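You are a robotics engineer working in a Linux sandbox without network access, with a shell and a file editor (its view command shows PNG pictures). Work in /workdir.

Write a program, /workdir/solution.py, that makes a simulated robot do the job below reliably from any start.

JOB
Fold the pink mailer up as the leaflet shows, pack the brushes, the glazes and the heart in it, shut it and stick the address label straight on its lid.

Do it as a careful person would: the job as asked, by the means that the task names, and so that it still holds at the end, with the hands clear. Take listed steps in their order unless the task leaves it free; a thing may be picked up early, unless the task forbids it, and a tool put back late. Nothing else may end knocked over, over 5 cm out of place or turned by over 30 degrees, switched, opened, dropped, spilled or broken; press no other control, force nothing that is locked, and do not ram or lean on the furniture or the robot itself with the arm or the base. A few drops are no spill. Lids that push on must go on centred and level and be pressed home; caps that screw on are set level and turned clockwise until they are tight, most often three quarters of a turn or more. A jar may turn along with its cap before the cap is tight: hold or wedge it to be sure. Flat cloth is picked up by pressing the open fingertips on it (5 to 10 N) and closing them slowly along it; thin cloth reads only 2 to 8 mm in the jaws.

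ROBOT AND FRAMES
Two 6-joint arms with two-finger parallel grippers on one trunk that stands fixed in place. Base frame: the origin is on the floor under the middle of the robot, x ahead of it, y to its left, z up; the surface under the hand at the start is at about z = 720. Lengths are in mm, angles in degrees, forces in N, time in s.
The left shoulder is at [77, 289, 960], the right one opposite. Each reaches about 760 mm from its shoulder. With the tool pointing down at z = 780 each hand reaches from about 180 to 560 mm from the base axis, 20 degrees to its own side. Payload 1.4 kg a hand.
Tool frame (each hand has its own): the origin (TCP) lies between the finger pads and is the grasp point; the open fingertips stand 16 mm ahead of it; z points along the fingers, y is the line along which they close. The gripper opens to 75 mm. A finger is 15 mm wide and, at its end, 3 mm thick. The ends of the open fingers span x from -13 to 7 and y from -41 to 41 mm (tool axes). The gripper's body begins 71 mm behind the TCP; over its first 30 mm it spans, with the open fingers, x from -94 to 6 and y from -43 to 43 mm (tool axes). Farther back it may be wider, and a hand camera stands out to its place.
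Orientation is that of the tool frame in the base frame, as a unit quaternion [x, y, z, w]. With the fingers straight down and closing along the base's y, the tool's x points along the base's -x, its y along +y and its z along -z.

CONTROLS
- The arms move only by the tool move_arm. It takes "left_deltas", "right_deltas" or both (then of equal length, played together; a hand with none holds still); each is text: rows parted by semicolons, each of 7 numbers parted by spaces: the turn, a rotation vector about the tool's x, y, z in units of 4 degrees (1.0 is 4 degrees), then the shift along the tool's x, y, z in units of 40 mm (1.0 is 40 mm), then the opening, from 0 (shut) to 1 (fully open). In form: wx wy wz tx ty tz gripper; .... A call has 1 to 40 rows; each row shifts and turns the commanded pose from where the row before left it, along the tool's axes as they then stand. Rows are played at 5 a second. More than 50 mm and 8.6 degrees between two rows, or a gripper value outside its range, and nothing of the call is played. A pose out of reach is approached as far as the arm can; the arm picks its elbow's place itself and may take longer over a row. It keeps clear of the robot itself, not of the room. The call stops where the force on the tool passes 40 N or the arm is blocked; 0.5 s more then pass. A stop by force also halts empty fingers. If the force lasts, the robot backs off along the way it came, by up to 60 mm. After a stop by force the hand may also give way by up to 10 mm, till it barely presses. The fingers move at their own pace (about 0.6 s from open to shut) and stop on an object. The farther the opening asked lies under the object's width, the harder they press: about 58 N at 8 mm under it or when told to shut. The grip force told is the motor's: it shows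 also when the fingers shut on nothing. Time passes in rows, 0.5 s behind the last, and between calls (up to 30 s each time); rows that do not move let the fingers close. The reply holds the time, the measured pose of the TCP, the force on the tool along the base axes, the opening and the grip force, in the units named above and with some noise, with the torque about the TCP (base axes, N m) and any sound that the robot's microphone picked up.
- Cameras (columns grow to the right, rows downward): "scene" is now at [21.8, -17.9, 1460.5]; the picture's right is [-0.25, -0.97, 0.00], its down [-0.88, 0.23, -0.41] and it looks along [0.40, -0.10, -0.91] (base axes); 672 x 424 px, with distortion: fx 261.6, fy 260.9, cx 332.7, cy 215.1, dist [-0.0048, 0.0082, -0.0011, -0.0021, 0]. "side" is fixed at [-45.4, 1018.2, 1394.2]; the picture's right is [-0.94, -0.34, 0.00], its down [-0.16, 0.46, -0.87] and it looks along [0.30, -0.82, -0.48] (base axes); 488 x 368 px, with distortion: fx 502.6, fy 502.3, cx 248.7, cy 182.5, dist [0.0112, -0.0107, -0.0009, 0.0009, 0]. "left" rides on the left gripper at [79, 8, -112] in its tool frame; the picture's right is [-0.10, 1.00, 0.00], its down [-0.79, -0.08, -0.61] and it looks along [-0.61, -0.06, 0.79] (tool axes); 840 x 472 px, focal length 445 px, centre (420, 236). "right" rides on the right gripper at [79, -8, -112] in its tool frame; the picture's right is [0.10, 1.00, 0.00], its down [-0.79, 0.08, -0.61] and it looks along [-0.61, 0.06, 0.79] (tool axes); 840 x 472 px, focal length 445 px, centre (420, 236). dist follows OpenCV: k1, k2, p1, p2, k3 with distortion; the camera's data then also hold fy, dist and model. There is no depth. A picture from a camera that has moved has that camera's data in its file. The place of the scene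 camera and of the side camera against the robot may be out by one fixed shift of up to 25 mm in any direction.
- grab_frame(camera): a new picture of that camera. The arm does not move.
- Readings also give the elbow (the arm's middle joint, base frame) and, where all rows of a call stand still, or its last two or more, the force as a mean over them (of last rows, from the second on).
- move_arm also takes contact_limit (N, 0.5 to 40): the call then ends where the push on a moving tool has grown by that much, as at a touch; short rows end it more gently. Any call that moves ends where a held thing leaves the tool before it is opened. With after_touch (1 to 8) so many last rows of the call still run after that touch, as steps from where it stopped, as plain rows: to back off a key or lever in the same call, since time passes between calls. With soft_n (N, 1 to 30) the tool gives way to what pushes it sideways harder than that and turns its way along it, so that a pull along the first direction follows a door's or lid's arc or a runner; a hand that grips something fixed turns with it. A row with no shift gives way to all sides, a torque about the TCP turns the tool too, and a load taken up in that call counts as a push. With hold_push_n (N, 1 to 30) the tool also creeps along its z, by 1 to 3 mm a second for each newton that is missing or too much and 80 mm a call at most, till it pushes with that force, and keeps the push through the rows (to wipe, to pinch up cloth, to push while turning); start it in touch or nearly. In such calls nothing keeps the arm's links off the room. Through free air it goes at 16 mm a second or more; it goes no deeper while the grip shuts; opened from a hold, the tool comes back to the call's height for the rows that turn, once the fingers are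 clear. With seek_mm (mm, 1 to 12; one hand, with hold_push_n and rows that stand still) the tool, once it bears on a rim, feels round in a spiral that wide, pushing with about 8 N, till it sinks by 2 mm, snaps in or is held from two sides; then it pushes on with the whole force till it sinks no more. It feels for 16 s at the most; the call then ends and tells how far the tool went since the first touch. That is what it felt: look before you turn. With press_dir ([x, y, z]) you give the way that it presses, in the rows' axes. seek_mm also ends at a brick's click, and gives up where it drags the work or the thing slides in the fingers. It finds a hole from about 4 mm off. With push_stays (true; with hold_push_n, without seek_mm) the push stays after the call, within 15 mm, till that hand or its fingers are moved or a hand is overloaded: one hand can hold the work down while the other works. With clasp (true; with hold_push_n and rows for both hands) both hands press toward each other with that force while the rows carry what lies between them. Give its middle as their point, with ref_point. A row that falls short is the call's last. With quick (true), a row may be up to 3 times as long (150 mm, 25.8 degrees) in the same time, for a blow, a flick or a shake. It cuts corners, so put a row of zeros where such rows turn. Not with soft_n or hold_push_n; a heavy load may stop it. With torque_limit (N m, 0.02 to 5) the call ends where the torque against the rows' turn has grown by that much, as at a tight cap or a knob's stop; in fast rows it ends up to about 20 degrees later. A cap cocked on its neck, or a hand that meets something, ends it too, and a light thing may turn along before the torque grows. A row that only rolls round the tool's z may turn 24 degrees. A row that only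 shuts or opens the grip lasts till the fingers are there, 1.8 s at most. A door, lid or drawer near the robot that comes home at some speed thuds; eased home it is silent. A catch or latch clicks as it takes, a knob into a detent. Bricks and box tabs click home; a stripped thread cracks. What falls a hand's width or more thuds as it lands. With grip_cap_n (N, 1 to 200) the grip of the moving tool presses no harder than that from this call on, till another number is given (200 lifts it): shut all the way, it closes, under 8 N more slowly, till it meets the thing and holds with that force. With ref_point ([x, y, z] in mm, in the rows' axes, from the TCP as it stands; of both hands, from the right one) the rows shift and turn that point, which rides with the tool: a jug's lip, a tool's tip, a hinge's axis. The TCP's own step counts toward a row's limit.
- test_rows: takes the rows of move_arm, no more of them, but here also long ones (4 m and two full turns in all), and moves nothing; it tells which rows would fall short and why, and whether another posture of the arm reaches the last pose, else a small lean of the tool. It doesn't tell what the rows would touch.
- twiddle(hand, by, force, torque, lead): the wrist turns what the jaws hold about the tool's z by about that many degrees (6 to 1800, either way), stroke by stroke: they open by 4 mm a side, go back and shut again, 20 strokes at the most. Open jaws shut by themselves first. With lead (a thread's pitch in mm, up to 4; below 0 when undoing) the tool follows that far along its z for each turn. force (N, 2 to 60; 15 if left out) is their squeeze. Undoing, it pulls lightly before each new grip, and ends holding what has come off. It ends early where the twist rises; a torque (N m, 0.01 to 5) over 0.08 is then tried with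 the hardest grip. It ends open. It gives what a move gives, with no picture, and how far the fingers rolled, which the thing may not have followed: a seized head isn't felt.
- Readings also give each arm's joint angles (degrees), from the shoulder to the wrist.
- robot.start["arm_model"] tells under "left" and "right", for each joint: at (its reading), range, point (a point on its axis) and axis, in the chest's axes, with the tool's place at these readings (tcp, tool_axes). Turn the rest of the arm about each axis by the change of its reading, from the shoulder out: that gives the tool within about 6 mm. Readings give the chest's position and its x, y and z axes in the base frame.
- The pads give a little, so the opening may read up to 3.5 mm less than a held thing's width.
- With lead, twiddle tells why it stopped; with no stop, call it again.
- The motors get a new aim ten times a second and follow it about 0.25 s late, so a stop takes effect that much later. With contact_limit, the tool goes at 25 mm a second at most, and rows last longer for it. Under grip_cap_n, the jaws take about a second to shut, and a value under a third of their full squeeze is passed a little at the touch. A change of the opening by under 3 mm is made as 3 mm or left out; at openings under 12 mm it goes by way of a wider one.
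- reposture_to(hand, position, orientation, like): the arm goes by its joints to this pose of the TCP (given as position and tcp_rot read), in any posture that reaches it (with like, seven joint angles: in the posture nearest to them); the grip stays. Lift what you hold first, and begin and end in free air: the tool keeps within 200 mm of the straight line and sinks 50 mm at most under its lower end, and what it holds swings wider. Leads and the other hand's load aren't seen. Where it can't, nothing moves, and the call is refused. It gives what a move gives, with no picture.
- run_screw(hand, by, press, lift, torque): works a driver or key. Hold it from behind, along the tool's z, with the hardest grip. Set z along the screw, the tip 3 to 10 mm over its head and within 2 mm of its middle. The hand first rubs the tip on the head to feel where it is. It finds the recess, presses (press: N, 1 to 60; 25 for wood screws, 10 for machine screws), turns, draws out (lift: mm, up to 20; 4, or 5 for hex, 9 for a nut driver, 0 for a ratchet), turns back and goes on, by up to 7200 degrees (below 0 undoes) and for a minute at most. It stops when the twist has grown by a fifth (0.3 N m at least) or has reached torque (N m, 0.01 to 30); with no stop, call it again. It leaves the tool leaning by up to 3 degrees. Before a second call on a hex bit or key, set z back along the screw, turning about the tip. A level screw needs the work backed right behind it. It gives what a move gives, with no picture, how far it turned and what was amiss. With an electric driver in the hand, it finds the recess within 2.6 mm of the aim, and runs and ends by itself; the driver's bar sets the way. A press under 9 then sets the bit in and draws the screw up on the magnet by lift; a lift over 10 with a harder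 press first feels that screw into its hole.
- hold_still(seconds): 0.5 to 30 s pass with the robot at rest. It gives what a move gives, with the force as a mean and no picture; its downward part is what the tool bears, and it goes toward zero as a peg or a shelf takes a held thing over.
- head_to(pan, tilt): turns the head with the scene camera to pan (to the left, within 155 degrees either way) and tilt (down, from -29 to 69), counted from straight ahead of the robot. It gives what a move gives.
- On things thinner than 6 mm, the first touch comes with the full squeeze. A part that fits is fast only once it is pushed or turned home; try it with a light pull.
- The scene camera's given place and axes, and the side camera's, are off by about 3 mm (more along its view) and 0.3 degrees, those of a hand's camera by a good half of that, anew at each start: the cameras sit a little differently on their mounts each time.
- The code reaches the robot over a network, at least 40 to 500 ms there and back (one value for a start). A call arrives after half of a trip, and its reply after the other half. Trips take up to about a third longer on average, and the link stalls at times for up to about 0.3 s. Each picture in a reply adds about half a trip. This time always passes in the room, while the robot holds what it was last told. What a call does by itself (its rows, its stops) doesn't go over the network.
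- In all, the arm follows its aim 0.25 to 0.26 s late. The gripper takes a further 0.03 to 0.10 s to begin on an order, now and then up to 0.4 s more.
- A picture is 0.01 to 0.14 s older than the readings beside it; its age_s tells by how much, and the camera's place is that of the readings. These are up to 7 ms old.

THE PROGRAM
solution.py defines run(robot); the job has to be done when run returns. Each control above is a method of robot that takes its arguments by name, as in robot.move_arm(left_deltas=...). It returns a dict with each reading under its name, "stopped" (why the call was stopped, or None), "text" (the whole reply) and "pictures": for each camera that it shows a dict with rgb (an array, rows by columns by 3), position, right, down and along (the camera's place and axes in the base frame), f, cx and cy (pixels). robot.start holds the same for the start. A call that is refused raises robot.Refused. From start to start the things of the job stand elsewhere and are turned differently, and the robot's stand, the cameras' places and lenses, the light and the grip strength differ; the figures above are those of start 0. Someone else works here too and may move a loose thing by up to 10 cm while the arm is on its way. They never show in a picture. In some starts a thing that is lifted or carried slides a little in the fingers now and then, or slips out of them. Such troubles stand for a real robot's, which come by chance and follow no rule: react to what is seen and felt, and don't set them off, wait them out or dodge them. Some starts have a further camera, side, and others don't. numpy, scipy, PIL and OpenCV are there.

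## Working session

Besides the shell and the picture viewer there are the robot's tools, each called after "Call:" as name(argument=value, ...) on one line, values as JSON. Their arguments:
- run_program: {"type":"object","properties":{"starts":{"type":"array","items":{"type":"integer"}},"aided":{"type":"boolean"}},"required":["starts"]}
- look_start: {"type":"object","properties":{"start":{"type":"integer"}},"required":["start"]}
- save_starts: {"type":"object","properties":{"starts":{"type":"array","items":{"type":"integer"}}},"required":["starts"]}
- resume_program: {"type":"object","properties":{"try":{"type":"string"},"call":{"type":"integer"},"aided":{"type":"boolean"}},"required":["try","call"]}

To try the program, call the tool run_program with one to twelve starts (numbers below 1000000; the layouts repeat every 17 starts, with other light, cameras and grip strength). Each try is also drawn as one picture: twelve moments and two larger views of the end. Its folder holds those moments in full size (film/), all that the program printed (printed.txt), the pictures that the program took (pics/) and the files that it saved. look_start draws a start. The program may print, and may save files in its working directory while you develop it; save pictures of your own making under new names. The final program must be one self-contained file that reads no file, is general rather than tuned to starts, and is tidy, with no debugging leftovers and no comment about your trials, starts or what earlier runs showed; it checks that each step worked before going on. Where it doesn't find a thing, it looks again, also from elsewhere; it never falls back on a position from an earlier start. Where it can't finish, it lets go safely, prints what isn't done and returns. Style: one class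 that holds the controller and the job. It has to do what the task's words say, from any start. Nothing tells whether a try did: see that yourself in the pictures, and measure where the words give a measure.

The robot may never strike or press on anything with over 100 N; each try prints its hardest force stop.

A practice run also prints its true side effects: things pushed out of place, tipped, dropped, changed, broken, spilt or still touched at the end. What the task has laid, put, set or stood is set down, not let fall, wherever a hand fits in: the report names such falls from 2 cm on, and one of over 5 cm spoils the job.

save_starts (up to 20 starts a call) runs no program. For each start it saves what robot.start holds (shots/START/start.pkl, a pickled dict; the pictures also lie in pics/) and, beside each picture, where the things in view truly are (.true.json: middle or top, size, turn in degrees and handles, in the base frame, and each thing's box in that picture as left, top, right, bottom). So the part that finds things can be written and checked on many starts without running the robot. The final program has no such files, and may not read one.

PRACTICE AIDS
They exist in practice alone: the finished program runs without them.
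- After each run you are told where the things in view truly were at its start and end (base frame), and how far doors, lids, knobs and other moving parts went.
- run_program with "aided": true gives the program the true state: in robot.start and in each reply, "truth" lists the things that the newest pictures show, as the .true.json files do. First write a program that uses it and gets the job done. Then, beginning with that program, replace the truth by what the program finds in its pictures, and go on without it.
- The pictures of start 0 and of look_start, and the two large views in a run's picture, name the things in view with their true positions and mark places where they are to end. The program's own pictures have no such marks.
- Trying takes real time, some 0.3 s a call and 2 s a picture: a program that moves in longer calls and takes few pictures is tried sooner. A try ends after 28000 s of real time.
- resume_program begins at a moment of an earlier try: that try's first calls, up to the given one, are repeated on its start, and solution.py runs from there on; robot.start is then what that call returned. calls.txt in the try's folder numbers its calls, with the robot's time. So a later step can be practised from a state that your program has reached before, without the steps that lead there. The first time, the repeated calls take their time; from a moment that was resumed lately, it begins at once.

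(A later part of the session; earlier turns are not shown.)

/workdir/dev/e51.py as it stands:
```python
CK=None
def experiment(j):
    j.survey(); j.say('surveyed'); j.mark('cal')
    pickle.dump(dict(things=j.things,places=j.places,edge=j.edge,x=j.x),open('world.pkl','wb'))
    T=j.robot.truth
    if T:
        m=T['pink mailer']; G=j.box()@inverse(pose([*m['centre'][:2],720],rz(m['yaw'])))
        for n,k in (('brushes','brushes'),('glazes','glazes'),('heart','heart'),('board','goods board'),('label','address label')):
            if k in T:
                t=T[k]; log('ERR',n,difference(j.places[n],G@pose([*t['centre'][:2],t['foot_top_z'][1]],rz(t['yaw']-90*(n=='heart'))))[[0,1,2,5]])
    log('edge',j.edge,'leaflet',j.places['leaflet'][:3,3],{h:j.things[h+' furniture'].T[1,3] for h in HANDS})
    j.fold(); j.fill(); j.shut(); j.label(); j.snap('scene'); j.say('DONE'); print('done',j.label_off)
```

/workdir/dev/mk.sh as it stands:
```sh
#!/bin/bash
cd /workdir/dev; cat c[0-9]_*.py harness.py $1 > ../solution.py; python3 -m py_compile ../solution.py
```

Call:
resume_program(try="100_start176", call=414, aided=true)

```text
start 176: the program ran to its end; ended at 1766 s after 357 calls; force stops 0; side effects: none; picture: runs/102_start176/film.png
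truly, at the start (base frame, mm): pink mailer middle [389.0, -146.0, 721.0], turned -160.0 degrees; brushes middle [417.0, 277.0, 738.0], turned -109.0 degrees; pink mailer inside top [391.0, -150.0, 723.0], turned -160.0 degrees; glazes middle [345.0, 299.0, 739.0], turned -104.0 degrees; heart middle [267.0, 301.0, 738.0], turned -113.0 degrees; address label middle [388.0, -496.0, 795.0], turned -112.0 degrees; pink mailer right outer wall middle [267.0, -190.0, 721.0], turned to -0.0 degrees (shut 90.0, open 0.0); pink mailer back wall middle [420.0, -231.0, 721.0], turned to -0.0 degrees (shut 90.0, open 0.0); pink mailer right back ear middle [306.0, -271.0, 721.0], turned to 0.0 degrees (shut 90.0, open 0.0); pink mailer right wall top middle [234.0, -202.0, 721.0], turned to -0.0 degrees (shut 90.0, open 0.0); pink mailer front wall middle [358.0, -61.0, 721.0], turned to 0.0 degrees (shut 90.0, open 0.0); pink mailer right front ear middle [245.0, -104.0, 721.0], turned to -0.0 degrees (shut 90.0, open 0.0); pink mailer right inner wall middle [202.0, -214.0, 721.0], turned to -0.0 degrees (shut 90.0, open 0.0); pink mailer right lid wing middle [347.0, -353.0, 721.0], turned to 0.0 degrees (shut 90.0, open 0.0); pink mailer lid middle [451.0, -315.0, 721.0], turned to 0.0 degrees (shut 90.0, open 0.0); pink mailer left back ear middle [534.0, -188.0, 721.0], turned to 0.0 degrees (shut 90.0, open 0.0)
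truly, at the end (base frame, mm): pink mailer middle [427.0, -85.0, 721.0], turned -91.0 degrees; brushes middle [470.0, -84.0, 731.0], turned 89.0 degrees; pink mailer inside top [431.0, -85.0, 723.0], turned -91.0 degrees; glazes middle [443.0, -83.0, 732.0], turned 89.0 degrees; heart middle [404.0, -87.0, 731.0], turned 87.0 degrees; address label middle [430.0, -110.0, 784.0], turned -91.0 degrees; label feeder middle [430.0, -512.0, 757.0], turned -112.0 degrees; goods board middle [345.0, 299.0, 725.0], turned -107.0 degrees; pink mailer right wall top middle [425.0, -180.0, 784.0], turned to 91.6 degrees (shut 90.0, open 0.0); pink mailer right front ear middle [392.0, -179.0, 752.0], turned to 89.8 degrees (shut 90.0, open 0.0); pink mailer right outer wall middle [425.0, -184.0, 753.0], turned to 89.6 degrees (shut 90.0, open 0.0); pink mailer right inner wall middle [425.0, -177.0, 753.0], turned to 87.7 degrees (shut 90.0, open 0.0); pink mailer right lid wing middle [426.0, -172.0, 759.0], turned to 91.3 degrees (shut 90.0, open 0.0); pink mailer right back ear middle [457.0, -181.0, 751.0], turned to 89.9 degrees (shut 90.0, open 0.0)
truly, parts that move: pink mailer right outer wall turns from 90 (shut) to 0 (open) degrees: -0 at the start, -0 to 90.4 on the way, 89.6 at the end; pink mailer back wall turns from 90 (shut) to 0 (open) degrees: -0 at the start, -0 to 91.2 on the way, 91 at the end; pink mailer right back ear turns from 90 (shut) to 0 (open) degrees: 0 at the start, 0 to 172 on the way, 89.9 at the end; pink mailer right wall top turns from 90 (shut) to 0 (open) degrees: -0 at the start, -0.3 to 98.1 on the way, 91.6 at the end; pink mailer front wall turns from 90 (shut) to 0 (open) degrees: 0 at the start, 0 to 137.9 on the way, 89.4 at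 the end; pink mailer right front ear turns from 90 (shut) to 0 (open) degrees: -0 at the start, -4.6 to 161.1 on the way, 89.8 at the end; pink mailer right inner wall turns from 90 (shut) to 0 (open) degrees: -0 at the start, -0 to 107.1 on the way, 87.7 at the end; pink mailer right lid wing turns from 90 (shut) to 0 (open) degrees: 0 at the start, 0 to 154.1 on the way, 91.3 at the end
done (np.float64(1.3625200708368637), np.float64(0.5000000000000001))
```

```bash
cd /workdir; awk '/MARK bending_the_wing/{f=1} f' runs/102_start176/log.txt | sed 's/lfe[-0-9]* //g; s/lbe[-0-9]* //g; s/rfe[-0-9]* //g; s/rbe[-0-9]* //g; s/ [lr][oti][0-9][0-9]//g' | cut -c1-190 | head -70
```

```text
MARK bending_the_wing_by_80_degrees call 480 time 1212 cpu 23
  rehearsed lid left [410.2 -81.4 -90.3] 2.18 False
  track left 152 0.89 moved [ 0.8 -0.3 -0.3]
#487 t1227 holds r miss[ 1.6  0.4 -1.4] F[ 1 -1 12] o0 | B89
#491 t1232 pinched l miss[ 0.7 -6.  -3.1] F[-1 -1  0] o2 | box[416, -83, 722] y-93 t0 B90 L4 T13
#492 t1233 swing 50 l miss[ 1.4 -9.1 -0. ] F[-2 -2  2] o2 | B88 T39
#493 t1235 swing 80 l miss[ 2.  -4.2  3.3] F[-2 -2  3] o2 | box[416, -83, 722] y-93 t1 B87 L-5 T71
#494 t1236 swing 105 l miss[ 3.6 -3.8  6.5] F[-3 -2  4] o2 | box[416, -83, 723] y-92 t1 B85 L-12 T97 rbe90
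#496 t1242 swing 80 l miss[ 2.1 -3.3  1.9] F[-2 -1  0] o2 | box[416, -84, 722] y-92 t0 B87 L-4 T74
#497 t1243 swing 55 l miss[ 0.5 -1.4 -0.6] F[-1  0  0] o2 | box[415, -84, 722] y-92 t0 B90 L2 T52
  track scene 544 0.73 moved [ 1.2  0.5 -1.1]
  gauge flap expected 81 likely [ 64. 108.] range 1155
  gauge lid expected -23 likely [2. 2.] range 2309
  track scene 525 1.00 moved [0.3 0.1 0. ]
  gauge flap expected 82 likely [ 36. 108.] range 1621
  gauge lid expected 2 likely [2. 6.] range 2287
#504 t1258 watched | box[415, -84, 721] y-92 t0 F89 B90 T52 lw91 rw91 | off [-2.5  2.9  0.3] T+29 li+4 
  track right 385 0.79 moved [ 1.  -1.6  0.7]
  gauge lid expected 1 likely [2. 2.] range 57957
  gauge flap expected 55 likely [48. 56.] range 7375
#507 t1271 lid checked | box[415, -84, 721] y-92 t0 F89 B90 T52 lw91 rw91 | off [-1.4  1.3  1. ] li+4 
#507 t1271 STEP partial | box[415, -84, 721] y-92 t0 F89 B90 T52 lw91 rw91 | off [-1.4  1.3  1. ] li+4 
MARK bending_the_wing_by_80_degrees call 507 time 1271 cpu 27
  rehearsed lid left [413.6 -82.7 -91. ] 1.53 False
  track left 205 0.75 moved [-0.4  0.  -0.3]
#516 t1290 holds r miss[ 0.6 -1.9 -1.8] F[ 1  0 13] o0 | 
#520 t1295 pinched l miss[3.1 0.4 0.5] F[2 1 0] o2 | L1 T53
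#521 t1296 swing 73 l miss[ 3.4 -4.1  2.1] F[-3 -3  2] o2 | box[415, -84, 722] y-92 t0 B87 L-6 T68
#522 t1298 swing 92 l miss[ 4.2 -3.6  6.4] F[-1 -3  2] o2 | box[416, -84, 722] y-92 t0 B84 L-15 T85
#523 t1299 swing 110 l miss[ 5.3 -0.8  8.9] F[-2 -3  3] o2 | L-31 T104 rbe90
#524 t1300 swing 129 l miss[ 5.4  1.5 11.1] F[-5 -4  3] o2 | L-45 T123
#525 t1302 swing 148 l miss[ 5.3  2.1 15.2] F[-4 -4  3] o2 | box[416, -84, 721] y-92 t0 B85 L-58 T140 rbe89
#527 t1308 swing 118 l miss[5.1 2.5 4.2] F[-2  0  0] o2 | box[416, -84, 722] y-92 t0 B87 L-50 T116
#528 t1310 swing 85 l miss[3.5 0.3 1.5] F[-2 -2 -1] o2 | B88 L-35 T83 rbe90
  track scene 573 0.99 moved [ 0.2  0.9 -0.9]
  gauge flap expected 80 likely [ 76. 108.] range 836
  gauge lid expected -36 likely [-38. -30.] range 3798
#535 t1324 watched | box[416, -84, 721] y-92 t0 F89 B89 L-33 T81 lw91 rw91 | off [-2.6  2.2 -0.2] li+4 
#535 t1324 STEP bending the flap by 68 degrees | box[416, -84, 721] y-92 t0 F89 B89 L-33 T81 lw91 rw91 | off [-2.6  2.2 -0.2] li+4 
MARK bending_the_flap_by_68_degrees call 535 time 1324 cpu 31
MARK opening_the_lid call 535 time 1324 cpu 31
  rehearsed lid left [413.4 -81.8 -92.2] 1.04 False
  seek left brushes 0.89 [-2.2  4.4  0. ]
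  seek left glazes 0.76 [-2.4  4.7  1. ]
#542 t1338 gripped l miss[ 0.3 -1.  -0.8] F[1 0 1] o28 | 
  track left 59 0.58 moved [ 0.8 -0.3  0.1]
#545 t1347 carried l miss[-0.1  1.3  1.6] F[0 0 0] o28 | 
#551 t1355 set l miss[-1.9  0.4 -1.4] F[0 1 4] o28 | 
  track left 184 0.88 moved [ 1.2  1.7 -0. ]
  seek left brushes 0.85 [ 1.4 -0.5  1. ]
#556 t1361 packed | box[415, -84, 721] y-92 t0 F89 B89 L-33 T81 lw91 rw91 | off [ 0.4  3.6 -0.1] li+4 bru [-2.5 12.9 11. ] y-180 t0
#556 t1361 STEP brushes | box[415, -84, 721] y-92 t0 F89 B89 L-33 T81 lw91 rw91 | off [ 0.4  3.6 -0.1] li+4 bru [-2.5 12.9 11. ] y-180 t0
MARK opening_the_lid call 556 time 1361 cpu 35
  rehearsed lid right [415.4 -80.4 -92.1] 0.74 False
  track right 78 0.90 moved [-0.2 -0.   0.1]
#565 t1382 nudged r miss[-0.7  0.7 -0.1] F[ 0 -2  1] o31 | box[418, -84, 721] y-92 t0
  track right 120 1.00 moved [ 3.7 -1.8  0.3]
  seek right brushes 0.86 [-0.9  2.4 -1. ]
#569 t1388 packed | box[418, -84, 721] y-92 t0 F89 B89 L-32 T81 lw91 rw91 | off [0.9 1.9 0.4] li+4 bru [-1.5 44.  11. ] y-180 t0
#569 t1388 STEP brushes | box[418, -84, 721] y-92 t0 F89 B89 L-32 T81 lw91 rw91 | off [0.9 1.9 0.4] li+4 bru [-1.5 44.  11. ] y-180 t0
MARK opening_the_lid call 569 time 1388 cpu 37
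MARK packed_brushes call 569 time 1388 cpu 37
MARK opening_the_lid call 569 time 1388 cpu 37
  rehearsed lid left [418.9 -82.1 -91.6] 1.07 False
  seek left glazes 0.85 [-0.2 -0.9 -0.5]
  seek left heart 0.92 [-1.2  2.4  1. ]
#578 t1408 gripped l miss[ 0.7  1.8 -0.9] F[1 0 2] o27 | 
  track left 55 0.60 moved [-1.3 -0.5 -0.3]
#582 t1419 carried l miss[-0.5  2.1 -5.4] F[ 2  3 -1] o27 | 
#588 t1426 set l miss[-3.3 -2.5 -1.5] F[-1  0  5] o27 | 
```

```bash
cd /workdir; bash dev/mk.sh e51.py
```

```text
(no output)
```

Call:
run_program(starts=[127,140,156,157,129,130,131,132,133,134,135,137], aided=true)

```text
start 127: the program ran to its end; ended at 1880 s after 758 calls; force stops 0; side effects: none; picture: runs/103_start127/film.png
truly, at the start (base frame, mm): pink mailer middle [375.0, -1.0, 721.0], turned -76.0 degrees; brushes middle [533.0, 399.0, 738.0], turned -58.0 degrees; pink mailer inside top [379.0, 0.0, 723.0], turned -76.0 degrees; glazes middle [471.0, 357.0, 739.0], turned -53.0 degrees; heart middle [419.0, 298.0, 738.0], turned -62.0 degrees; address label middle [413.0, -312.0, 795.0], turned -116.0 degrees; pink mailer front wall middle [288.0, -23.0, 721.0], turned to 0.0 degrees (shut 90.0, open 0.0); pink mailer right front ear middle [319.0, -140.0, 721.0], turned to -0.0 degrees (shut 90.0, open 0.0); pink mailer left front ear middle [259.0, 94.0, 721.0], turned to -0.0 degrees (shut 90.0, open 0.0); pink mailer right outer wall middle [408.0, -127.0, 721.0], turned to -0.0 degrees (shut 90.0, open 0.0); pink mailer left outer wall middle [343.0, 125.0, 721.0], turned to -0.0 degrees (shut 90.0, open 0.0); pink mailer right wall top middle [416.0, -160.0, 721.0], turned to -0.0 degrees (shut 90.0, open 0.0); pink mailer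 back wall middle [463.0, 22.0, 721.0], turned to -0.0 degrees (shut 90.0, open 0.0); pink mailer left wall top middle [334.0, 159.0, 721.0], turned to -0.0 degrees (shut 90.0, open 0.0); pink mailer right inner wall middle [425.0, -194.0, 721.0], turned to 0.0 degrees (shut 90.0, open 0.0); pink mailer right back ear middle [492.0, -96.0, 721.0], turned to 0.0 degrees (shut 90.0, open 0.0)
truly, at the end (base frame, mm): pink mailer middle [407.0, -38.0, 721.0], turned -91.0 degrees; brushes middle [450.0, -32.0, 731.0], turned -91.0 degrees; pink mailer inside top [411.0, -38.0, 723.0], turned -91.0 degrees; glazes middle [423.0, -40.0, 732.0], turned -91.0 degrees; heart middle [386.0, -36.0, 731.0], turned -91.0 degrees; address label middle [410.0, -63.0, 784.0], turned -90.0 degrees; label feeder middle [453.0, -332.0, 757.0], turned -116.0 degrees; goods board middle [472.0, 358.0, 725.0], turned -56.0 degrees; pink mailer right wall top middle [405.0, -133.0, 785.0], turned to 89.5 degrees (shut 90.0, open 0.0); pink mailer right front ear middle [372.0, -133.0, 752.0], turned to 89.6 degrees (shut 90.0, open 0.0); pink mailer right outer wall middle [405.0, -137.0, 753.0], turned to 89.6 degrees (shut 90.0, open 0.0); pink mailer right inner wall middle [405.0, -130.0, 754.0], turned to 89.8 degrees (shut 90.0, open 0.0); pink mailer right lid wing middle [406.0, -124.0, 759.0], turned to 93.0 degrees (shut 90.0, open 0.0); pink mailer right back ear middle [437.0, -134.0, 751.0], turned to 89.6 degrees (shut 90.0, open 0.0)
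truly, parts that move: pink mailer front wall turns from 90 (shut) to 0 (open) degrees: 0 at the start, 0 to 138.4 on the way, 89.2 at the end; pink mailer right front ear turns from 90 (shut) to 0 (open) degrees: -0 at the start, -5.4 to 161.5 on the way, 89.6 at the end; pink mailer left front ear turns from 90 (shut) to 0 (open) degrees: -0 at the start, -5.4 to 162 on the way, 89.5 at the end; pink mailer right outer wall turns from 90 (shut) to 0 (open) degrees: -0 at the start, -0.1 to 90.6 on the way, 89.6 at the end; pink mailer left outer wall turns from 90 (shut) to 0 (open) degrees: -0 at the start, -0.1 to 91.8 on the way, 89.6 at the end; pink mailer right wall top turns from 90 (shut) to 0 (open) degrees: -0 at the start, -0 to 89.8 on the way, 89.5 at the end; pink mailer back wall turns from 90 (shut) to 0 (open) degrees: -0 at the start, -0.1 to 91.2 on the way, 91.2 at the end; pink mailer left wall top turns from 90 (shut) to 0 (open) degrees: -0 at the start, -4.5 to 90.1 on the way, 89.8 at the end
done (np.float64(1.4272301489086867), np.float64(0.4999999999999996))

start 140: the program ran to its end; ended at 1761 s after 784 calls; force stops 0; side effects: none; picture: runs/103_start140/film.png
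truly, at the start (base frame, mm): pink mailer middle [225.0, 38.0, 721.0], turned -92.0 degrees; brushes middle [341.0, 430.0, 738.0], turned -91.0 degrees; pink mailer inside top [228.0, 38.0, 723.0], turned -92.0 degrees; glazes middle [266.0, 429.0, 739.0], turned -86.0 degrees; heart middle [191.0, 407.0, 738.0], turned -95.0 degrees; address label middle [285.0, -314.0, 795.0], turned -108.0 degrees; pink mailer back wall middle [315.0, 34.0, 721.0], turned to -0.0 degrees (shut 90.0, open 0.0); goods board middle [266.0, 429.0, 725.0], turned -89.0 degrees; pink mailer right back ear middle [308.0, -87.0, 721.0], turned to -0.0 degrees (shut 90.0, open 0.0); pink mailer lid middle [404.0, 30.0, 721.0], turned to 0.0 degrees (shut 90.0, open 0.0); pink mailer left back ear middle [319.0, 155.0, 721.0], turned to 0.0 degrees (shut 90.0, open 0.0); pink mailer right outer wall middle [219.0, -92.0, 721.0], turned to -0.0 degrees (shut 90.0, open 0.0); pink mailer front wall middle [134.0, 42.0, 721.0], turned to 0.0 degrees (shut 90.0, open 0.0); pink mailer left outer wall middle [230.0, 168.0, 721.0], turned to -0.0 degrees (shut 90.0, open 0.0); pink mailer left inner wall middle [233.0, 237.0, 721.0], turned to 0.0 degrees (shut 90.0, open 0.0); pink mailer right lid wing middle [400.0, -80.0, 721.0], turned to 0.0 degrees (shut 90.0, open 0.0)
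truly, at the end (base frame, mm): pink mailer middle [420.0, -24.0, 721.0], turned -88.0 degrees; brushes middle [463.0, -20.0, 731.0], turned 92.0 degrees; pink mailer inside top [424.0, -24.0, 723.0], turned -88.0 degrees; glazes middle [436.0, -22.0, 732.0], turned 92.0 degrees; heart middle [398.0, -24.0, 731.0], turned 92.0 degrees; address label middle [425.0, -49.0, 784.0], turned -87.0 degrees; goods board middle [266.0, 429.0, 725.0], turned -89.0 degrees; label feeder middle [328.0, -328.0, 757.0], turned -108.0 degrees; pink mailer right wall top middle [423.0, -119.0, 785.0], turned to 90.1 degrees (shut 90.0, open 0.0); pink mailer right front ear middle [390.0, -120.0, 752.0], turned to 89.5 degrees (shut 90.0, open 0.0); pink mailer right outer wall middle [424.0, -122.0, 753.0], turned to 89.6 degrees (shut 90.0, open 0.0); pink mailer right inner wall middle [423.0, -115.0, 754.0], turned to 89.3 degrees (shut 90.0, open 0.0); pink mailer right lid wing middle [424.0, -110.0, 759.0], turned to 91.8 degrees (shut 90.0, open 0.0)
truly, parts that move: pink mailer back wall turns from 90 (shut) to 0 (open) degrees: -0 at the start, -0.2 to 91.2 on the way, 91.1 at the end; pink mailer right back ear turns from 90 (shut) to 0 (open) degrees: -0 at the start, -0 to 172 on the way, 89.6 at the end; pink mailer lid turns from 90 (shut) to 0 (open) degrees: 0 at the start, -61.4 to 91.2 on the way, 91.1 at the end; pink mailer left back ear turns from 90 (shut) to 0 (open) degrees: 0 at the start, 0 to 172 on the way, 89.5 at the end; pink mailer right outer wall turns from 90 (shut) to 0 (open) degrees: -0 at the start, -0.1 to 92.3 on the way, 89.6 at the end; pink mailer front wall turns from 90 (shut) to 0 (open) degrees: 0 at the start, 0 to 139.7 on the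 way, 89.2 at the end; pink mailer left outer wall turns from 90 (shut) to 0 (open) degrees: -0 at the start, -0 to 90.5 on the way, 89.6 at the end; pink mailer left inner wall turns from 90 (shut) to 0 (open) degrees: 0 at the start, 0 to 104.4 on the way, 86.7 at the end
done (np.float64(1.6808339456513641), np.float64(4.543785408540627e-16))

start 156: the program ran to its end; ended at 2104 s after 811 calls; force stops 0; side effects: none; picture: runs/103_start156/film.png
truly, at the start (base frame, mm): pink mailer middle [310.0, -84.0, 721.0], turned -59.0 degrees; brushes middle [257.0, 235.0, 738.0], turned 176.0 degrees; pink mailer inside top [314.0, -82.0, 723.0], turned -59.0 degrees; glazes middle [261.0, 310.0, 739.0], turned -179.0 degrees; heart middle [244.0, 387.0, 738.0], turned 172.0 degrees; address label middle [289.0, -422.0, 795.0], turned -89.0 degrees; goods board middle [261.0, 310.0, 725.0], turned 178.0 degrees; pink mailer left lid wing middle [407.0, 104.0, 721.0], turned to 0.0 degrees (shut 90.0, open 0.0); pink mailer front wall middle [233.0, -131.0, 721.0], turned to 0.0 degrees (shut 90.0, open 0.0); pink mailer left back ear middle [323.0, 66.0, 721.0], turned to 0.0 degrees (shut 90.0, open 0.0); pink mailer left outer wall middle [243.0, 27.0, 721.0], turned to -0.0 degrees (shut 90.0, open 0.0); pink mailer left front ear middle [171.0, -27.0, 721.0], turned to -0.0 degrees (shut 90.0, open 0.0); pink mailer back wall middle [388.0, -37.0, 721.0], turned to -0.0 degrees (shut 90.0, open 0.0); pink mailer left wall top middle [225.0, 57.0, 721.0], turned to -0.0 degrees (shut 90.0, open 0.0); pink mailer left inner wall middle [207.0, 86.0, 721.0], turned to 0.0 degrees (shut 90.0, open 0.0); pink mailer right outer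 wall middle [378.0, -195.0, 721.0], turned to -0.0 degrees (shut 90.0, open 0.0)
truly, at the end (base frame, mm): pink mailer middle [416.0, -7.0, 721.0], turned -79.0 degrees; brushes middle [459.0, 1.0, 731.0], turned -79.0 degrees; pink mailer inside top [420.0, -7.0, 723.0], turned -79.0 degrees; glazes middle [432.0, -4.0, 732.0], turned -79.0 degrees; heart middle [396.0, -14.0, 731.0], turned 100.0 degrees; address label middle [421.0, -35.0, 784.0], turned -78.0 degrees; label feeder middle [334.0, -421.0, 757.0], turned -89.0 degrees; goods board middle [261.0, 310.0, 725.0], turned 178.0 degrees; pink mailer right wall top middle [434.0, -101.0, 785.0], turned to 90.2 degrees (shut 90.0, open 0.0); pink mailer right front ear middle [401.0, -107.0, 752.0], turned to 89.5 degrees (shut 90.0, open 0.0); pink mailer left wall top middle [399.0, 86.0, 785.0], turned to 90.0 degrees (shut 90.0, open 0.0); pink mailer right outer wall middle [435.0, -104.0, 753.0], turned to 89.6 degrees (shut 90.0, open 0.0)
truly, parts that move: pink mailer left lid wing turns from 90 (shut) to 0 (open) degrees: 0 at the start, 0 to 155.7 on the way, 91.1 at the end; pink mailer front wall turns from 90 (shut) to 0 (open) degrees: 0 at the start, 0 to 138.9 on the way, 89.2 at the end; pink mailer left back ear turns from 90 (shut) to 0 (open) degrees: 0 at the start, 0 to 172 on the way, 89.5 at the end; pink mailer left outer wall turns from 90 (shut) to 0 (open) degrees: -0 at the start, -0.1 to 91.8 on the way, 89.6 at the end; pink mailer left front ear turns from 90 (shut) to 0 (open) degrees: -0 at the start, -6.2 to 159.8 on the way, 89.5 at the end; pink mailer back wall turns from 90 (shut) to 0 (open) degrees: -0 at the start, -0.1 to 91.2 on the way, 91.2 at the end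; pink mailer left wall top turns from 90 (shut) to 0 (open) degrees: -0 at the start, -4.7 to 90.4 on the way, 90 at the end; pink mailer left inner wall turns from 90 (shut) to 0 (open) degrees: 0 at the start, 0 to 111.7 on the way, 89.4 at the end
done (np.float64(5.2744425755071225), np.float64(0.4999999999999991))

start 157: the program ran to its end; ended at 1765 s after 757 calls; force stops 2, the hardest at 40 N; side effects: none; picture: runs/103_start157/film.png
truly, at the start (base frame, mm): pink mailer middle [224.0, 38.0, 721.0], turned -92.0 degrees; brushes middle [341.0, 431.0, 738.0], turned -91.0 degrees; pink mailer inside top [228.0, 38.0, 723.0], turned -92.0 degrees; glazes middle [266.0, 429.0, 739.0], turned -86.0 degrees; heart middle [190.0, 407.0, 738.0], turned -95.0 degrees; address label middle [285.0, -314.0, 795.0], turned -108.0 degrees; pink mailer back wall middle [315.0, 34.0, 721.0], turned to -0.0 degrees (shut 90.0, open 0.0); pink mailer right back ear middle [308.0, -87.0, 721.0], turned to -0.0 degrees (shut 90.0, open 0.0); pink mailer right outer wall middle [219.0, -91.0, 721.0], turned to -0.0 degrees (shut 90.0, open 0.0); pink mailer left inner wall middle [233.0, 237.0, 721.0], turned to 0.0 degrees (shut 90.0, open 0.0); pink mailer lid middle [404.0, 31.0, 721.0], turned to 0.0 degrees (shut 90.0, open 0.0); goods board middle [266.0, 429.0, 725.0], turned -89.0 degrees; pink mailer left back ear middle [319.0, 156.0, 721.0], turned to 0.0 degrees (shut 90.0, open 0.0); pink mailer front wall middle [134.0, 42.0, 721.0], turned to 0.0 degrees (shut 90.0, open 0.0); pink mailer left wall top middle [232.0, 203.0, 721.0], turned to 0.0 degrees (shut 90.0, open 0.0); pink mailer right wall top middle [217.0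, -126.0, 721.0], turned to 0.0 degrees (shut 90.0, open 0.0)
truly, at the end (base frame, mm): pink mailer middle [415.0, -36.0, 721.0], turned -88.0 degrees; brushes middle [458.0, -35.0, 731.0], turned 92.0 degrees; pink mailer inside top [419.0, -36.0, 723.0], turned -88.0 degrees; glazes middle [431.0, -34.0, 732.0], turned 92.0 degrees; heart middle [393.0, -37.0, 731.0], turned 91.0 degrees; address label middle [421.0, -62.0, 784.0], turned -87.0 degrees; goods board middle [266.0, 429.0, 725.0], turned -89.0 degrees; label feeder middle [328.0, -328.0, 757.0], turned -108.0 degrees; pink mailer right wall top middle [418.0, -131.0, 785.0], turned to 90.3 degrees (shut 90.0, open 0.0); pink mailer right front ear middle [385.0, -133.0, 752.0], turned to 89.5 degrees (shut 90.0, open 0.0); pink mailer right outer wall middle [419.0, -135.0, 753.0], turned to 89.6 degrees (shut 90.0, open 0.0); pink mailer right inner wall middle [418.0, -128.0, 753.0], turned to 89.0 degrees (shut 90.0, open 0.0); pink mailer right lid wing middle [419.0, -122.0, 759.0], turned to 91.8 degrees (shut 90.0, open 0.0); pink mailer right back ear middle [450.0, -130.0, 751.0], turned to 89.5 degrees (shut 90.0, open 0.0)
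truly, parts that move: pink mailer back wall turns from 90 (shut) to 0 (open) degrees: -0 at the start, -0.2 to 91.2 on the way, 91.2 at the end; pink mailer right back ear turns from 90 (shut) to 0 (open) degrees: -0 at the start, -0 to 172 on the way, 89.5 at the end; pink mailer right outer wall turns from 90 (shut) to 0 (open) degrees: -0 at the start, -0.2 to 92.1 on the way, 89.6 at the end; pink mailer left inner wall turns from 90 (shut) to 0 (open) degrees: 0 at the start, 0 to 107 on the way, 96 at the end; pink mailer lid turns from 90 (shut) to 0 (open) degrees: 0 at the start, -57.1 to 91.1 on the way, 91.1 at the end; pink mailer left back ear turns from 90 (shut) to 0 (open) degrees: 0 at the start, 0 to 172 on the way, 89.5 at the end; pink mailer front wall turns from 90 (shut) to 0 (open) degrees: 0 at the start, 0 to 140 on the way, 89.2 at the end; pink mailer left wall top turns from 90 (shut) to 0 (open) degrees: 0 at the start, -0.2 to 83.5 on the way, 83.3 at the end
done (np.float64(3.097345177788245), np.float64(0.5000000000000006))

start 129: the program ran to its end; ended at 1578 s after 692 calls; force stops 0; side effects: none; picture: runs/103_start129/film.png
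truly, at the start (base frame, mm): pink mailer middle [324.0, -223.0, 721.0], turned -97.0 degrees; brushes middle [441.0, 305.0, 738.0], turned -53.0 degrees; pink mailer inside top [328.0, -224.0, 723.0], turned -97.0 degrees; glazes middle [383.0, 258.0, 739.0], turned -48.0 degrees; heart middle [337.0, 194.0, 738.0], turned -57.0 degrees; address label middle [380.0, -516.0, 795.0], turned -86.0 degrees; pink mailer back wall middle [414.0, -235.0, 721.0], turned to -0.0 degrees (shut 90.0, open 0.0); pink mailer right back ear middle [398.0, -355.0, 721.0], turned to 0.0 degrees (shut 90.0, open 0.0); pink mailer right outer wall middle [308.0, -352.0, 721.0], turned to -0.0 degrees (shut 90.0, open 0.0); pink mailer right lid wing middle [490.0, -355.0, 721.0], turned to 0.0 degrees (shut 90.0, open 0.0); pink mailer lid middle [503.0, -245.0, 721.0], turned to 0.0 degrees (shut 90.0, open 0.0); pink mailer right wall top middle [304.0, -387.0, 721.0], turned to -0.0 degrees (shut 90.0, open 0.0); pink mailer right inner wall middle [300.0, -421.0, 721.0], turned to 0.0 degrees (shut 90.0, open 0.0); pink mailer left back ear middle [428.0, -114.0, 721.0], turned to 0.0 degrees (shut 90.0, open 0.0); pink mailer front wall middle [235.0, -212.0, 721.0], turned to 0.0 degrees (shut 90.0, open 0.0); pink mailer right front ear middle [221.0, -333.0, 721.0], turned to -0.0 degrees (shut 90.0, open 0.0)
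truly, at the end (base frame, mm): pink mailer middle [419.0, -44.0, 721.0], turned -83.0 degrees; brushes middle [461.0, -35.0, 731.0], turned -83.0 degrees; pink mailer inside top [423.0, -43.0, 723.0], turned -83.0 degrees; glazes middle [434.0, -41.0, 732.0], turned -83.0 degrees; heart middle [397.0, -50.0, 731.0], turned -82.0 degrees; address label middle [425.0, -68.0, 784.0], turned -82.0 degrees; label feeder middle [425.0, -513.0, 757.0], turned -86.0 degrees; goods board middle [383.0, 258.0, 725.0], turned -51.0 degrees; pink mailer right wall top middle [431.0, -138.0, 784.0], turned to 94.1 degrees (shut 90.0, open 0.0); pink mailer right front ear middle [398.0, -142.0, 752.0], turned to 89.5 degrees (shut 90.0, open 0.0); pink mailer right outer wall middle [431.0, -141.0, 753.0], turned to 89.6 degrees (shut 90.0, open 0.0); pink mailer right inner wall middle [430.0, -134.0, 753.0], turned to 85.2 degrees (shut 90.0, open 0.0); pink mailer right lid wing middle [430.0, -129.0, 759.0], turned to 92.6 degrees (shut 90.0, open 0.0); order tray middle [680.0, 680.0, 915.0], turned -90.0 degrees; pink mailer right back ear middle [462.0, -134.0, 751.0], turned to 89.5 degrees (shut 90.0, open 0.0)
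truly, parts that move: pink mailer back wall turns from 90 (shut) to 0 (open) degrees: -0 at the start, -0 to 91.2 on the way, 91.2 at the end; pink mailer right back ear turns from 90 (shut) to 0 (open) degrees: 0 at the start, 0 to 172 on the way, 89.5 at the end; pink mailer right outer wall turns from 90 (shut) to 0 (open) degrees: -0 at the start, -0.2 to 90.5 on the way, 89.6 at the end; pink mailer right lid wing turns from 90 (shut) to 0 (open) degrees: 0 at the start, 0 to 156.2 on the way, 92.6 at the end; pink mailer lid turns from 90 (shut) to 0 (open) degrees: 0 at the start, -54.7 to 91.2 on the way, 91.1 at the end; pink mailer right wall top turns from 90 (shut) to 0 (open) degrees: -0 at the start, -0.5 to 98.2 on the way, 94.1 at the end; pink mailer right inner wall turns from 90 (shut) to 0 (open) degrees: 0 at the start, 0 to 101.6 on the way, 85.2 at the end; pink mailer left back ear turns from 90 (shut) to 0 (open) degrees: 0 at the start, 0 to 172 on the way, 89.5 at the end
done (np.float64(1.8684510781986456), np.float64(0.49999999999999983))

start 130: the program ran to its end; ended at 1808 s after 716 calls; force stops 1, the hardest at 41 N; side effects: none; picture: runs/103_start130/film.png
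truly, at the start (base frame, mm): pink mailer middle [311.0, 16.0, 721.0], turned -79.0 degrees; brushes middle [416.0, 433.0, 738.0], turned 9.0 degrees; pink mailer inside top [315.0, 17.0, 723.0], turned -79.0 degrees; glazes middle [431.0, 360.0, 739.0], turned 14.0 degrees; heart middle [465.0, 289.0, 738.0], turned 5.0 degrees; address label middle [333.0, -399.0, 795.0], turned -104.0 degrees; pink mailer right outer wall middle [335.0, -112.0, 721.0], turned to -0.0 degrees (shut 90.0, open 0.0); pink mailer right wall top middle [341.0, -146.0, 721.0], turned to -0.0 degrees (shut 90.0, open 0.0); pink mailer right front ear middle [245.0, -120.0, 721.0], turned to -0.0 degrees (shut 90.0, open 0.0); pink mailer right back ear middle [421.0, -87.0, 721.0], turned to 0.0 degrees (shut 90.0, open 0.0); pink mailer front wall middle [222.0, -1.0, 721.0], turned to 0.0 degrees (shut 90.0, open 0.0); pink mailer back wall middle [400.0, 32.0, 721.0], turned to -0.0 degrees (shut 90.0, open 0.0); pink mailer right inner wall middle [347.0, -180.0, 721.0], turned to 0.0 degrees (shut 90.0, open 0.0); pink mailer right lid wing middle [508.0, -60.0, 721.0], turned to 0.0 degrees (shut 90.0, open 0.0); pink mailer lid middle [487.0, 49.0, 721.0], turned to 0.0 degrees (shut 90.0, open 0.0); pink mailer left outer wall middle [287.0, 144.0, 721.0], turned to -0.0 degrees (shut 90.0, open 0.0)
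truly, at the end (base frame, mm): pink mailer middle [406.0, -15.0, 721.0], turned -89.0 degrees; brushes middle [449.0, -12.0, 731.0], turned -89.0 degrees; pink mailer inside top [410.0, -15.0, 723.0], turned -89.0 degrees; glazes middle [422.0, -13.0, 732.0], turned -89.0 degrees; heart middle [385.0, -15.0, 731.0], turned 90.0 degrees; address label middle [410.0, -40.0, 784.0], turned -88.0 degrees; label feeder middle [377.0, -410.0, 757.0], turned -104.0 degrees; goods board middle [431.0, 360.0, 725.0], turned 11.0 degrees; pink mailer right wall top middle [408.0, -110.0, 784.0], turned to 91.3 degrees (shut 90.0, open 0.0); pink mailer right front ear middle [375.0, -110.0, 752.0], turned to 89.9 degrees (shut 90.0, open 0.0); pink mailer right outer wall middle [408.0, -113.0, 753.0], turned to 89.6 degrees (shut 90.0, open 0.0); pink mailer left wall top middle [405.0, 81.0, 784.0], turned to 91.9 degrees (shut 90.0, open 0.0); pink mailer right inner wall middle [408.0, -106.0, 753.0], turned to 88.0 degrees (shut 90.0, open 0.0)
truly, parts that move: pink mailer right outer wall turns from 90 (shut) to 0 (open) degrees: -0 at the start, -0.4 to 91.8 on the way, 89.6 at the end; pink mailer right wall top turns from 90 (shut) to 0 (open) degrees: -0 at the start, -4.3 to 91.7 on the way, 91.3 at the end; pink mailer right front ear turns from 90 (shut) to 0 (open) degrees: -0 at the start, -6.7 to 160.5 on the way, 89.9 at the end; pink mailer right back ear turns from 90 (shut) to 0 (open) degrees: 0 at the start, 0 to 172 on the way, 90 at the end; pink mailer front wall turns from 90 (shut) to 0 (open) degrees: 0 at the start, 0 to 139.4 on the way, 89.2 at the end; pink mailer back wall turns from 90 (shut) to 0 (open) degrees: -0 at the start, -0.1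 to 91.2 on the way, 91.2 at the end; pink mailer right inner wall turns from 90 (shut) to 0 (open) degrees: 0 at the start, -0.1 to 109.9 on the way, 88 at the end; pink mailer right lid wing turns from 90 (shut) to 0 (open) degrees: 0 at the start, -0.5 to 157.8 on the way, 94 at the end
done (np.float64(1.9090959620105976), np.float64(0.5000000000000001))

start 131: the program ran to its end; ended at 1646 s after 694 calls; force stops 0; side effects: none; picture: runs/103_start131/film.png
truly, at the start (base frame, mm): pink mailer middle [342.0, -87.0, 721.0], turned -106.0 degrees; brushes middle [288.0, 249.0, 738.0], turned 88.0 degrees; pink mailer inside top [346.0, -88.0, 723.0], turned -106.0 degrees; glazes middle [363.0, 249.0, 739.0], turned 93.0 degrees; heart middle [439.0, 269.0, 738.0], turned 84.0 degrees; address label middle [373.0, -533.0, 795.0], turned -91.0 degrees; goods board middle [363.0, 249.0, 725.0], turned 90.0 degrees; pink mailer left inner wall middle [398.0, 105.0, 721.0], turned to 0.0 degrees (shut 90.0, open 0.0); pink mailer left wall top middle [389.0, 72.0, 721.0], turned to -0.0 degrees (shut 90.0, open 0.0); pink mailer left front ear middle [291.0, 55.0, 721.0], turned to -0.0 degrees (shut 90.0, open 0.0); pink mailer left outer wall middle [379.0, 38.0, 721.0], turned to -0.0 degrees (shut 90.0, open 0.0); pink mailer front wall middle [256.0, -61.0, 721.0], turned to 0.0 degrees (shut 90.0, open 0.0); pink mailer right outer wall middle [306.0, -211.0, 721.0], turned to -0.0 degrees (shut 90.0, open 0.0); pink mailer right front ear middle [223.0, -178.0, 721.0], turned to -0.0 degrees (shut 90.0, open 0.0); pink mailer back wall middle [429.0, -112.0, 721.0], turned to -0.0 degrees (shut 90.0, open 0.0); pink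 mailer right wall top middle [296.0, -245.0, 721.0], turned to 0.0 degrees (shut 90.0, open 0.0)
truly, at the end (base frame, mm): pink mailer middle [384.0, -41.0, 721.0], turned -78.0 degrees; brushes middle [425.0, -29.0, 731.0], turned 102.0 degrees; pink mailer inside top [388.0, -40.0, 723.0], turned -78.0 degrees; glazes middle [400.0, -39.0, 732.0], turned 102.0 degrees; heart middle [363.0, -46.0, 731.0], turned 102.0 degrees; address label middle [390.0, -64.0, 784.0], turned -78.0 degrees; label feeder middle [418.0, -534.0, 757.0], turned -91.0 degrees; goods board middle [363.0, 249.0, 725.0], turned 90.0 degrees; pink mailer right wall top middle [403.0, -134.0, 784.0], turned to 90.5 degrees (shut 90.0, open 0.0); pink mailer right front ear middle [371.0, -141.0, 752.0], turned to 89.9 degrees (shut 90.0, open 0.0); pink mailer right outer wall middle [404.0, -137.0, 753.0], turned to 89.6 degrees (shut 90.0, open 0.0); pink mailer right inner wall middle [402.0, -130.0, 753.0], turned to 88.9 degrees (shut 90.0, open 0.0); pink mailer right lid wing middle [402.0, -126.0, 759.0], turned to 89.1 degrees (shut 90.0, open 0.0); pink mailer right back ear middle [434.0, -127.0, 751.0], turned to 90.0 degrees (shut 90.0, open 0.0)
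truly, parts that move: pink mailer left inner wall turns from 90 (shut) to 0 (open) degrees: 0 at the start, 0 to 111.6 on the way, 93.7 at the end; pink mailer left wall top turns from 90 (shut) to 0 (open) degrees: -0 at the start, -4.3 to 85.9 on the way, 85.6 at the end; pink mailer left front ear turns from 90 (shut) to 0 (open) degrees: -0 at the start, -5.1 to 162.1 on the way, 89.5 at the end; pink mailer left outer wall turns from 90 (shut) to 0 (open) degrees: -0 at the start, -0 to 92 on the way, 89.6 at the end; pink mailer front wall turns from 90 (shut) to 0 (open) degrees: 0 at the start, 0 to 138.2 on the way, 89.2 at the end; pink mailer right outer wall turns from 90 (shut) to 0 (open) degrees: -0 at the start, -0.1 to 90.6 on the way, 89.6 at the end; pink mailer right front ear turns from 90 (shut) to 0 (open) degrees: -0 at the start, -5.1 to 161.8 on the way, 89.9 at the end; pink mailer back wall turns from 90 (shut) to 0 (open) degrees: -0 at the start, -0.1 to 91.2 on the way, 91.2 at the end
done (np.float64(1.05631165912858), np.float64(0.999999999999999))

start 132: the program ran to its end; ended at 1938 s after 731 calls; force stops 0; side effects: none; picture: runs/103_start132/film.png
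truly, at the start (base frame, mm): pink mailer middle [331.0, -160.0, 721.0], turned -80.0 degrees; brushes middle [413.0, 155.0, 738.0], turned -143.0 degrees; pink mailer inside top [335.0, -160.0, 723.0], turned -80.0 degrees; glazes middle [366.0, 213.0, 739.0], turned -138.0 degrees; heart middle [303.0, 260.0, 738.0], turned -147.0 degrees; address label middle [354.0, -551.0, 795.0], turned -90.0 degrees; pink mailer left inner wall middle [296.0, 36.0, 721.0], turned to 0.0 degrees (shut 90.0, open 0.0); pink mailer left wall top middle [302.0, 2.0, 721.0], turned to -0.0 degrees (shut 90.0, open 0.0); pink mailer left outer wall middle [308.0, -32.0, 721.0], turned to -0.0 degrees (shut 90.0, open 0.0); goods board middle [366.0, 213.0, 725.0], turned -141.0 degrees; pink mailer left back ear middle [397.0, -25.0, 721.0], turned to 0.0 degrees (shut 90.0, open 0.0); pink mailer left front ear middle [222.0, -57.0, 721.0], turned to -0.0 degrees (shut 90.0, open 0.0); pink mailer front wall middle [242.0, -176.0, 721.0], turned to 0.0 degrees (shut 90.0, open 0.0); pink mailer left lid wing middle [489.0, -20.0, 721.0], turned to 0.0 degrees (shut 90.0, open 0.0); pink mailer right front ear middle [264.0, -295.0, 721.0], turned to -0.0 degrees (shut 90.0, open 0.0); pink mailer right outer wall middle [354.0, -288.0, 721.0], turned to -0.0 degrees (shut 90.0, open 0.0)
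truly, at the end (base frame, mm): pink mailer middle [421.0, -63.0, 721.0], turned -93.0 degrees; brushes middle [464.0, -63.0, 731.0], turned 87.0 degrees; pink mailer inside top [425.0, -63.0, 723.0], turned -93.0 degrees; glazes middle [437.0, -63.0, 732.0], turned 87.0 degrees; heart middle [399.0, -64.0, 731.0], turned -93.0 degrees; address label middle [421.0, -90.0, 784.0], turned -93.0 degrees; label feeder middle [399.0, -551.0, 757.0], turned -90.0 degrees; goods board middle [366.0, 213.0, 725.0], turned -141.0 degrees; pink mailer right wall top middle [417.0, -158.0, 784.0], turned to 92.0 degrees (shut 90.0, open 0.0); pink mailer right front ear middle [383.0, -156.0, 752.0], turned to 89.9 degrees (shut 90.0, open 0.0); pink mailer right outer wall middle [416.0, -161.0, 753.0], turned to 89.6 degrees (shut 90.0, open 0.0); pink mailer right inner wall middle [417.0, -154.0, 753.0], turned to 87.4 degrees (shut 90.0, open 0.0); pink mailer right lid wing middle [418.0, -149.0, 759.0], turned to 92.5 degrees (shut 90.0, open 0.0); pink mailer right back ear middle [449.0, -159.0, 751.0], turned to 90.0 degrees (shut 90.0, open 0.0); order tray middle [680.0, 680.0, 915.0], turned -90.0 degrees
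truly, parts that move: pink mailer left inner wall turns from 90 (shut) to 0 (open) degrees: 0 at the start, 0 to 110.9 on the way, 87.4 at the end; pink mailer left wall top turns from 90 (shut) to 0 (open) degrees: -0 at the start, -5 to 92.3 on the way, 92 at the end; pink mailer left outer wall turns from 90 (shut) to 0 (open) degrees: -0 at the start, -0.1 to 91 on the way, 89.6 at the end; pink mailer left back ear turns from 90 (shut) to 0 (open) degrees: 0 at the start, 0 to 172 on the way, 89.5 at the end; pink mailer left front ear turns from 90 (shut) to 0 (open) degrees: -0 at the start, -5.4 to 161.8 on the way, 89.5 at the end; pink mailer front wall turns from 90 (shut) to 0 (open) degrees: 0 at the start, 0 to 138.4 on the way, 89.3 at the end; pink mailer left lid wing turns from 90 (shut) to 0 (open) degrees: 0 at the start, -3.5 to 158.2 on the way, 93.9 at the end; pink mailer right front ear turns from 90 (shut) to 0 (open) degrees: -0 at the start, -5.4 to 160.5 on the way, 89.9 at the end
done (np.float64(3.67388317185629), np.float64(0.9999999999999994))

start 133: the program ran to its end; ended at 1643 s after 723 calls; force stops 1, the hardest at 54 N; side effects: none; picture: runs/103_start133/film.png
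truly, at the start (base frame, mm): pink mailer middle [369.0, -155.0, 721.0], turned -112.0 degrees; brushes middle [449.0, 214.0, 738.0], turned -159.0 degrees; pink mailer inside top [372.0, -157.0, 723.0], turned -112.0 degrees; glazes middle [420.0, 283.0, 739.0], turned -154.0 degrees; heart middle [373.0, 345.0, 738.0], turned -163.0 degrees; address label middle [439.0, -459.0, 795.0], turned -124.0 degrees; pink mailer front wall middle [285.0, -122.0, 721.0], turned to 0.0 degrees (shut 90.0, open 0.0); goods board middle [420.0, 283.0, 725.0], turned -157.0 degrees; pink mailer left front ear middle [330.0, -10.0, 721.0], turned to -0.0 degrees (shut 90.0, open 0.0); pink mailer left inner wall middle [442.0, 30.0, 721.0], turned to 0.0 degrees (shut 90.0, open 0.0); pink mailer left outer wall middle [417.0, -34.0, 721.0], turned to -0.0 degrees (shut 90.0, open 0.0); pink mailer right front ear middle [241.0, -235.0, 721.0], turned to -0.0 degrees (shut 90.0, open 0.0); pink mailer left wall top middle [429.0, -2.0, 721.0], turned to -0.0 degrees (shut 90.0, open 0.0); pink mailer back wall middle [453.0, -189.0, 721.0], turned to -0.0 degrees (shut 90.0, open 0.0); pink mailer right outer wall middle [321.0, -276.0, 721.0], turned to -0.0 degrees (shut 90.0, open 0.0); pink mailer left back ear middle [496.0, -76.0, 721.0], turned to 0.0 degrees (shut 90.0, open 0.0)
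truly, at the end (base frame, mm): pink mailer middle [411.0, -20.0, 721.0], turned -92.0 degrees; brushes middle [454.0, -19.0, 731.0], turned 88.0 degrees; pink mailer inside top [415.0, -20.0, 723.0], turned -92.0 degrees; glazes middle [426.0, -22.0, 732.0], turned 89.0 degrees; heart middle [389.0, -23.0, 731.0], turned -91.0 degrees; address label middle [412.0, -43.0, 784.0], turned -91.0 degrees; label feeder middle [476.0, -485.0, 757.0], turned -124.0 degrees; goods board middle [420.0, 283.0, 725.0], turned -157.0 degrees; pink mailer right wall top middle [408.0, -115.0, 785.0], turned to 87.6 degrees (shut 90.0, open 0.0); pink mailer right front ear middle [375.0, -114.0, 752.0], turned to 89.5 degrees (shut 90.0, open 0.0); pink mailer right outer wall middle [408.0, -118.0, 753.0], turned to 89.6 degrees (shut 90.0, open 0.0); pink mailer right inner wall middle [408.0, -111.0, 754.0], turned to 91.8 degrees (shut 90.0, open 0.0); pink mailer right lid wing middle [409.0, -107.0, 759.0], turned to 90.5 degrees (shut 90.0, open 0.0); pink mailer right back ear middle [440.0, -116.0, 751.0], turned to 89.5 degrees (shut 90.0, open 0.0)
truly, parts that move: pink mailer front wall turns from 90 (shut) to 0 (open) degrees: 0 at the start, 0 to 137.4 on the way, 89.2 at the end; pink mailer left front ear turns from 90 (shut) to 0 (open) degrees: -0 at the start, -3.9 to 160.2 on the way, 89.5 at the end; pink mailer left inner wall turns from 90 (shut) to 0 (open) degrees: 0 at the start, 0 to 110.3 on the way, 88.8 at the end; pink mailer left outer wall turns from 90 (shut) to 0 (open) degrees: -0 at the start, -0.1 to 92.1 on the way, 89.6 at the end; pink mailer right front ear turns from 90 (shut) to 0 (open) degrees: -0 at the start, -3.9 to 160.4 on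 the way, 89.5 at the end; pink mailer left wall top turns from 90 (shut) to 0 (open) degrees: -0 at the start, -4.8 to 90.8 on the way, 90.5 at the end; pink mailer back wall turns from 90 (shut) to 0 (open) degrees: -0 at the start, -0 to 91.2 on the way, 91.2 at the end; pink mailer right outer wall turns from 90 (shut) to 0 (open) degrees: -0 at the start, -0.1 to 90.4 on the way, 89.6 at the end
done (np.float64(0.40168668947717484), np.float64(0.49999999999999983))

start 134: the program ran to its end; ended at 1666 s after 723 calls; force stops 0; side effects: none; picture: runs/103_start134/film.png
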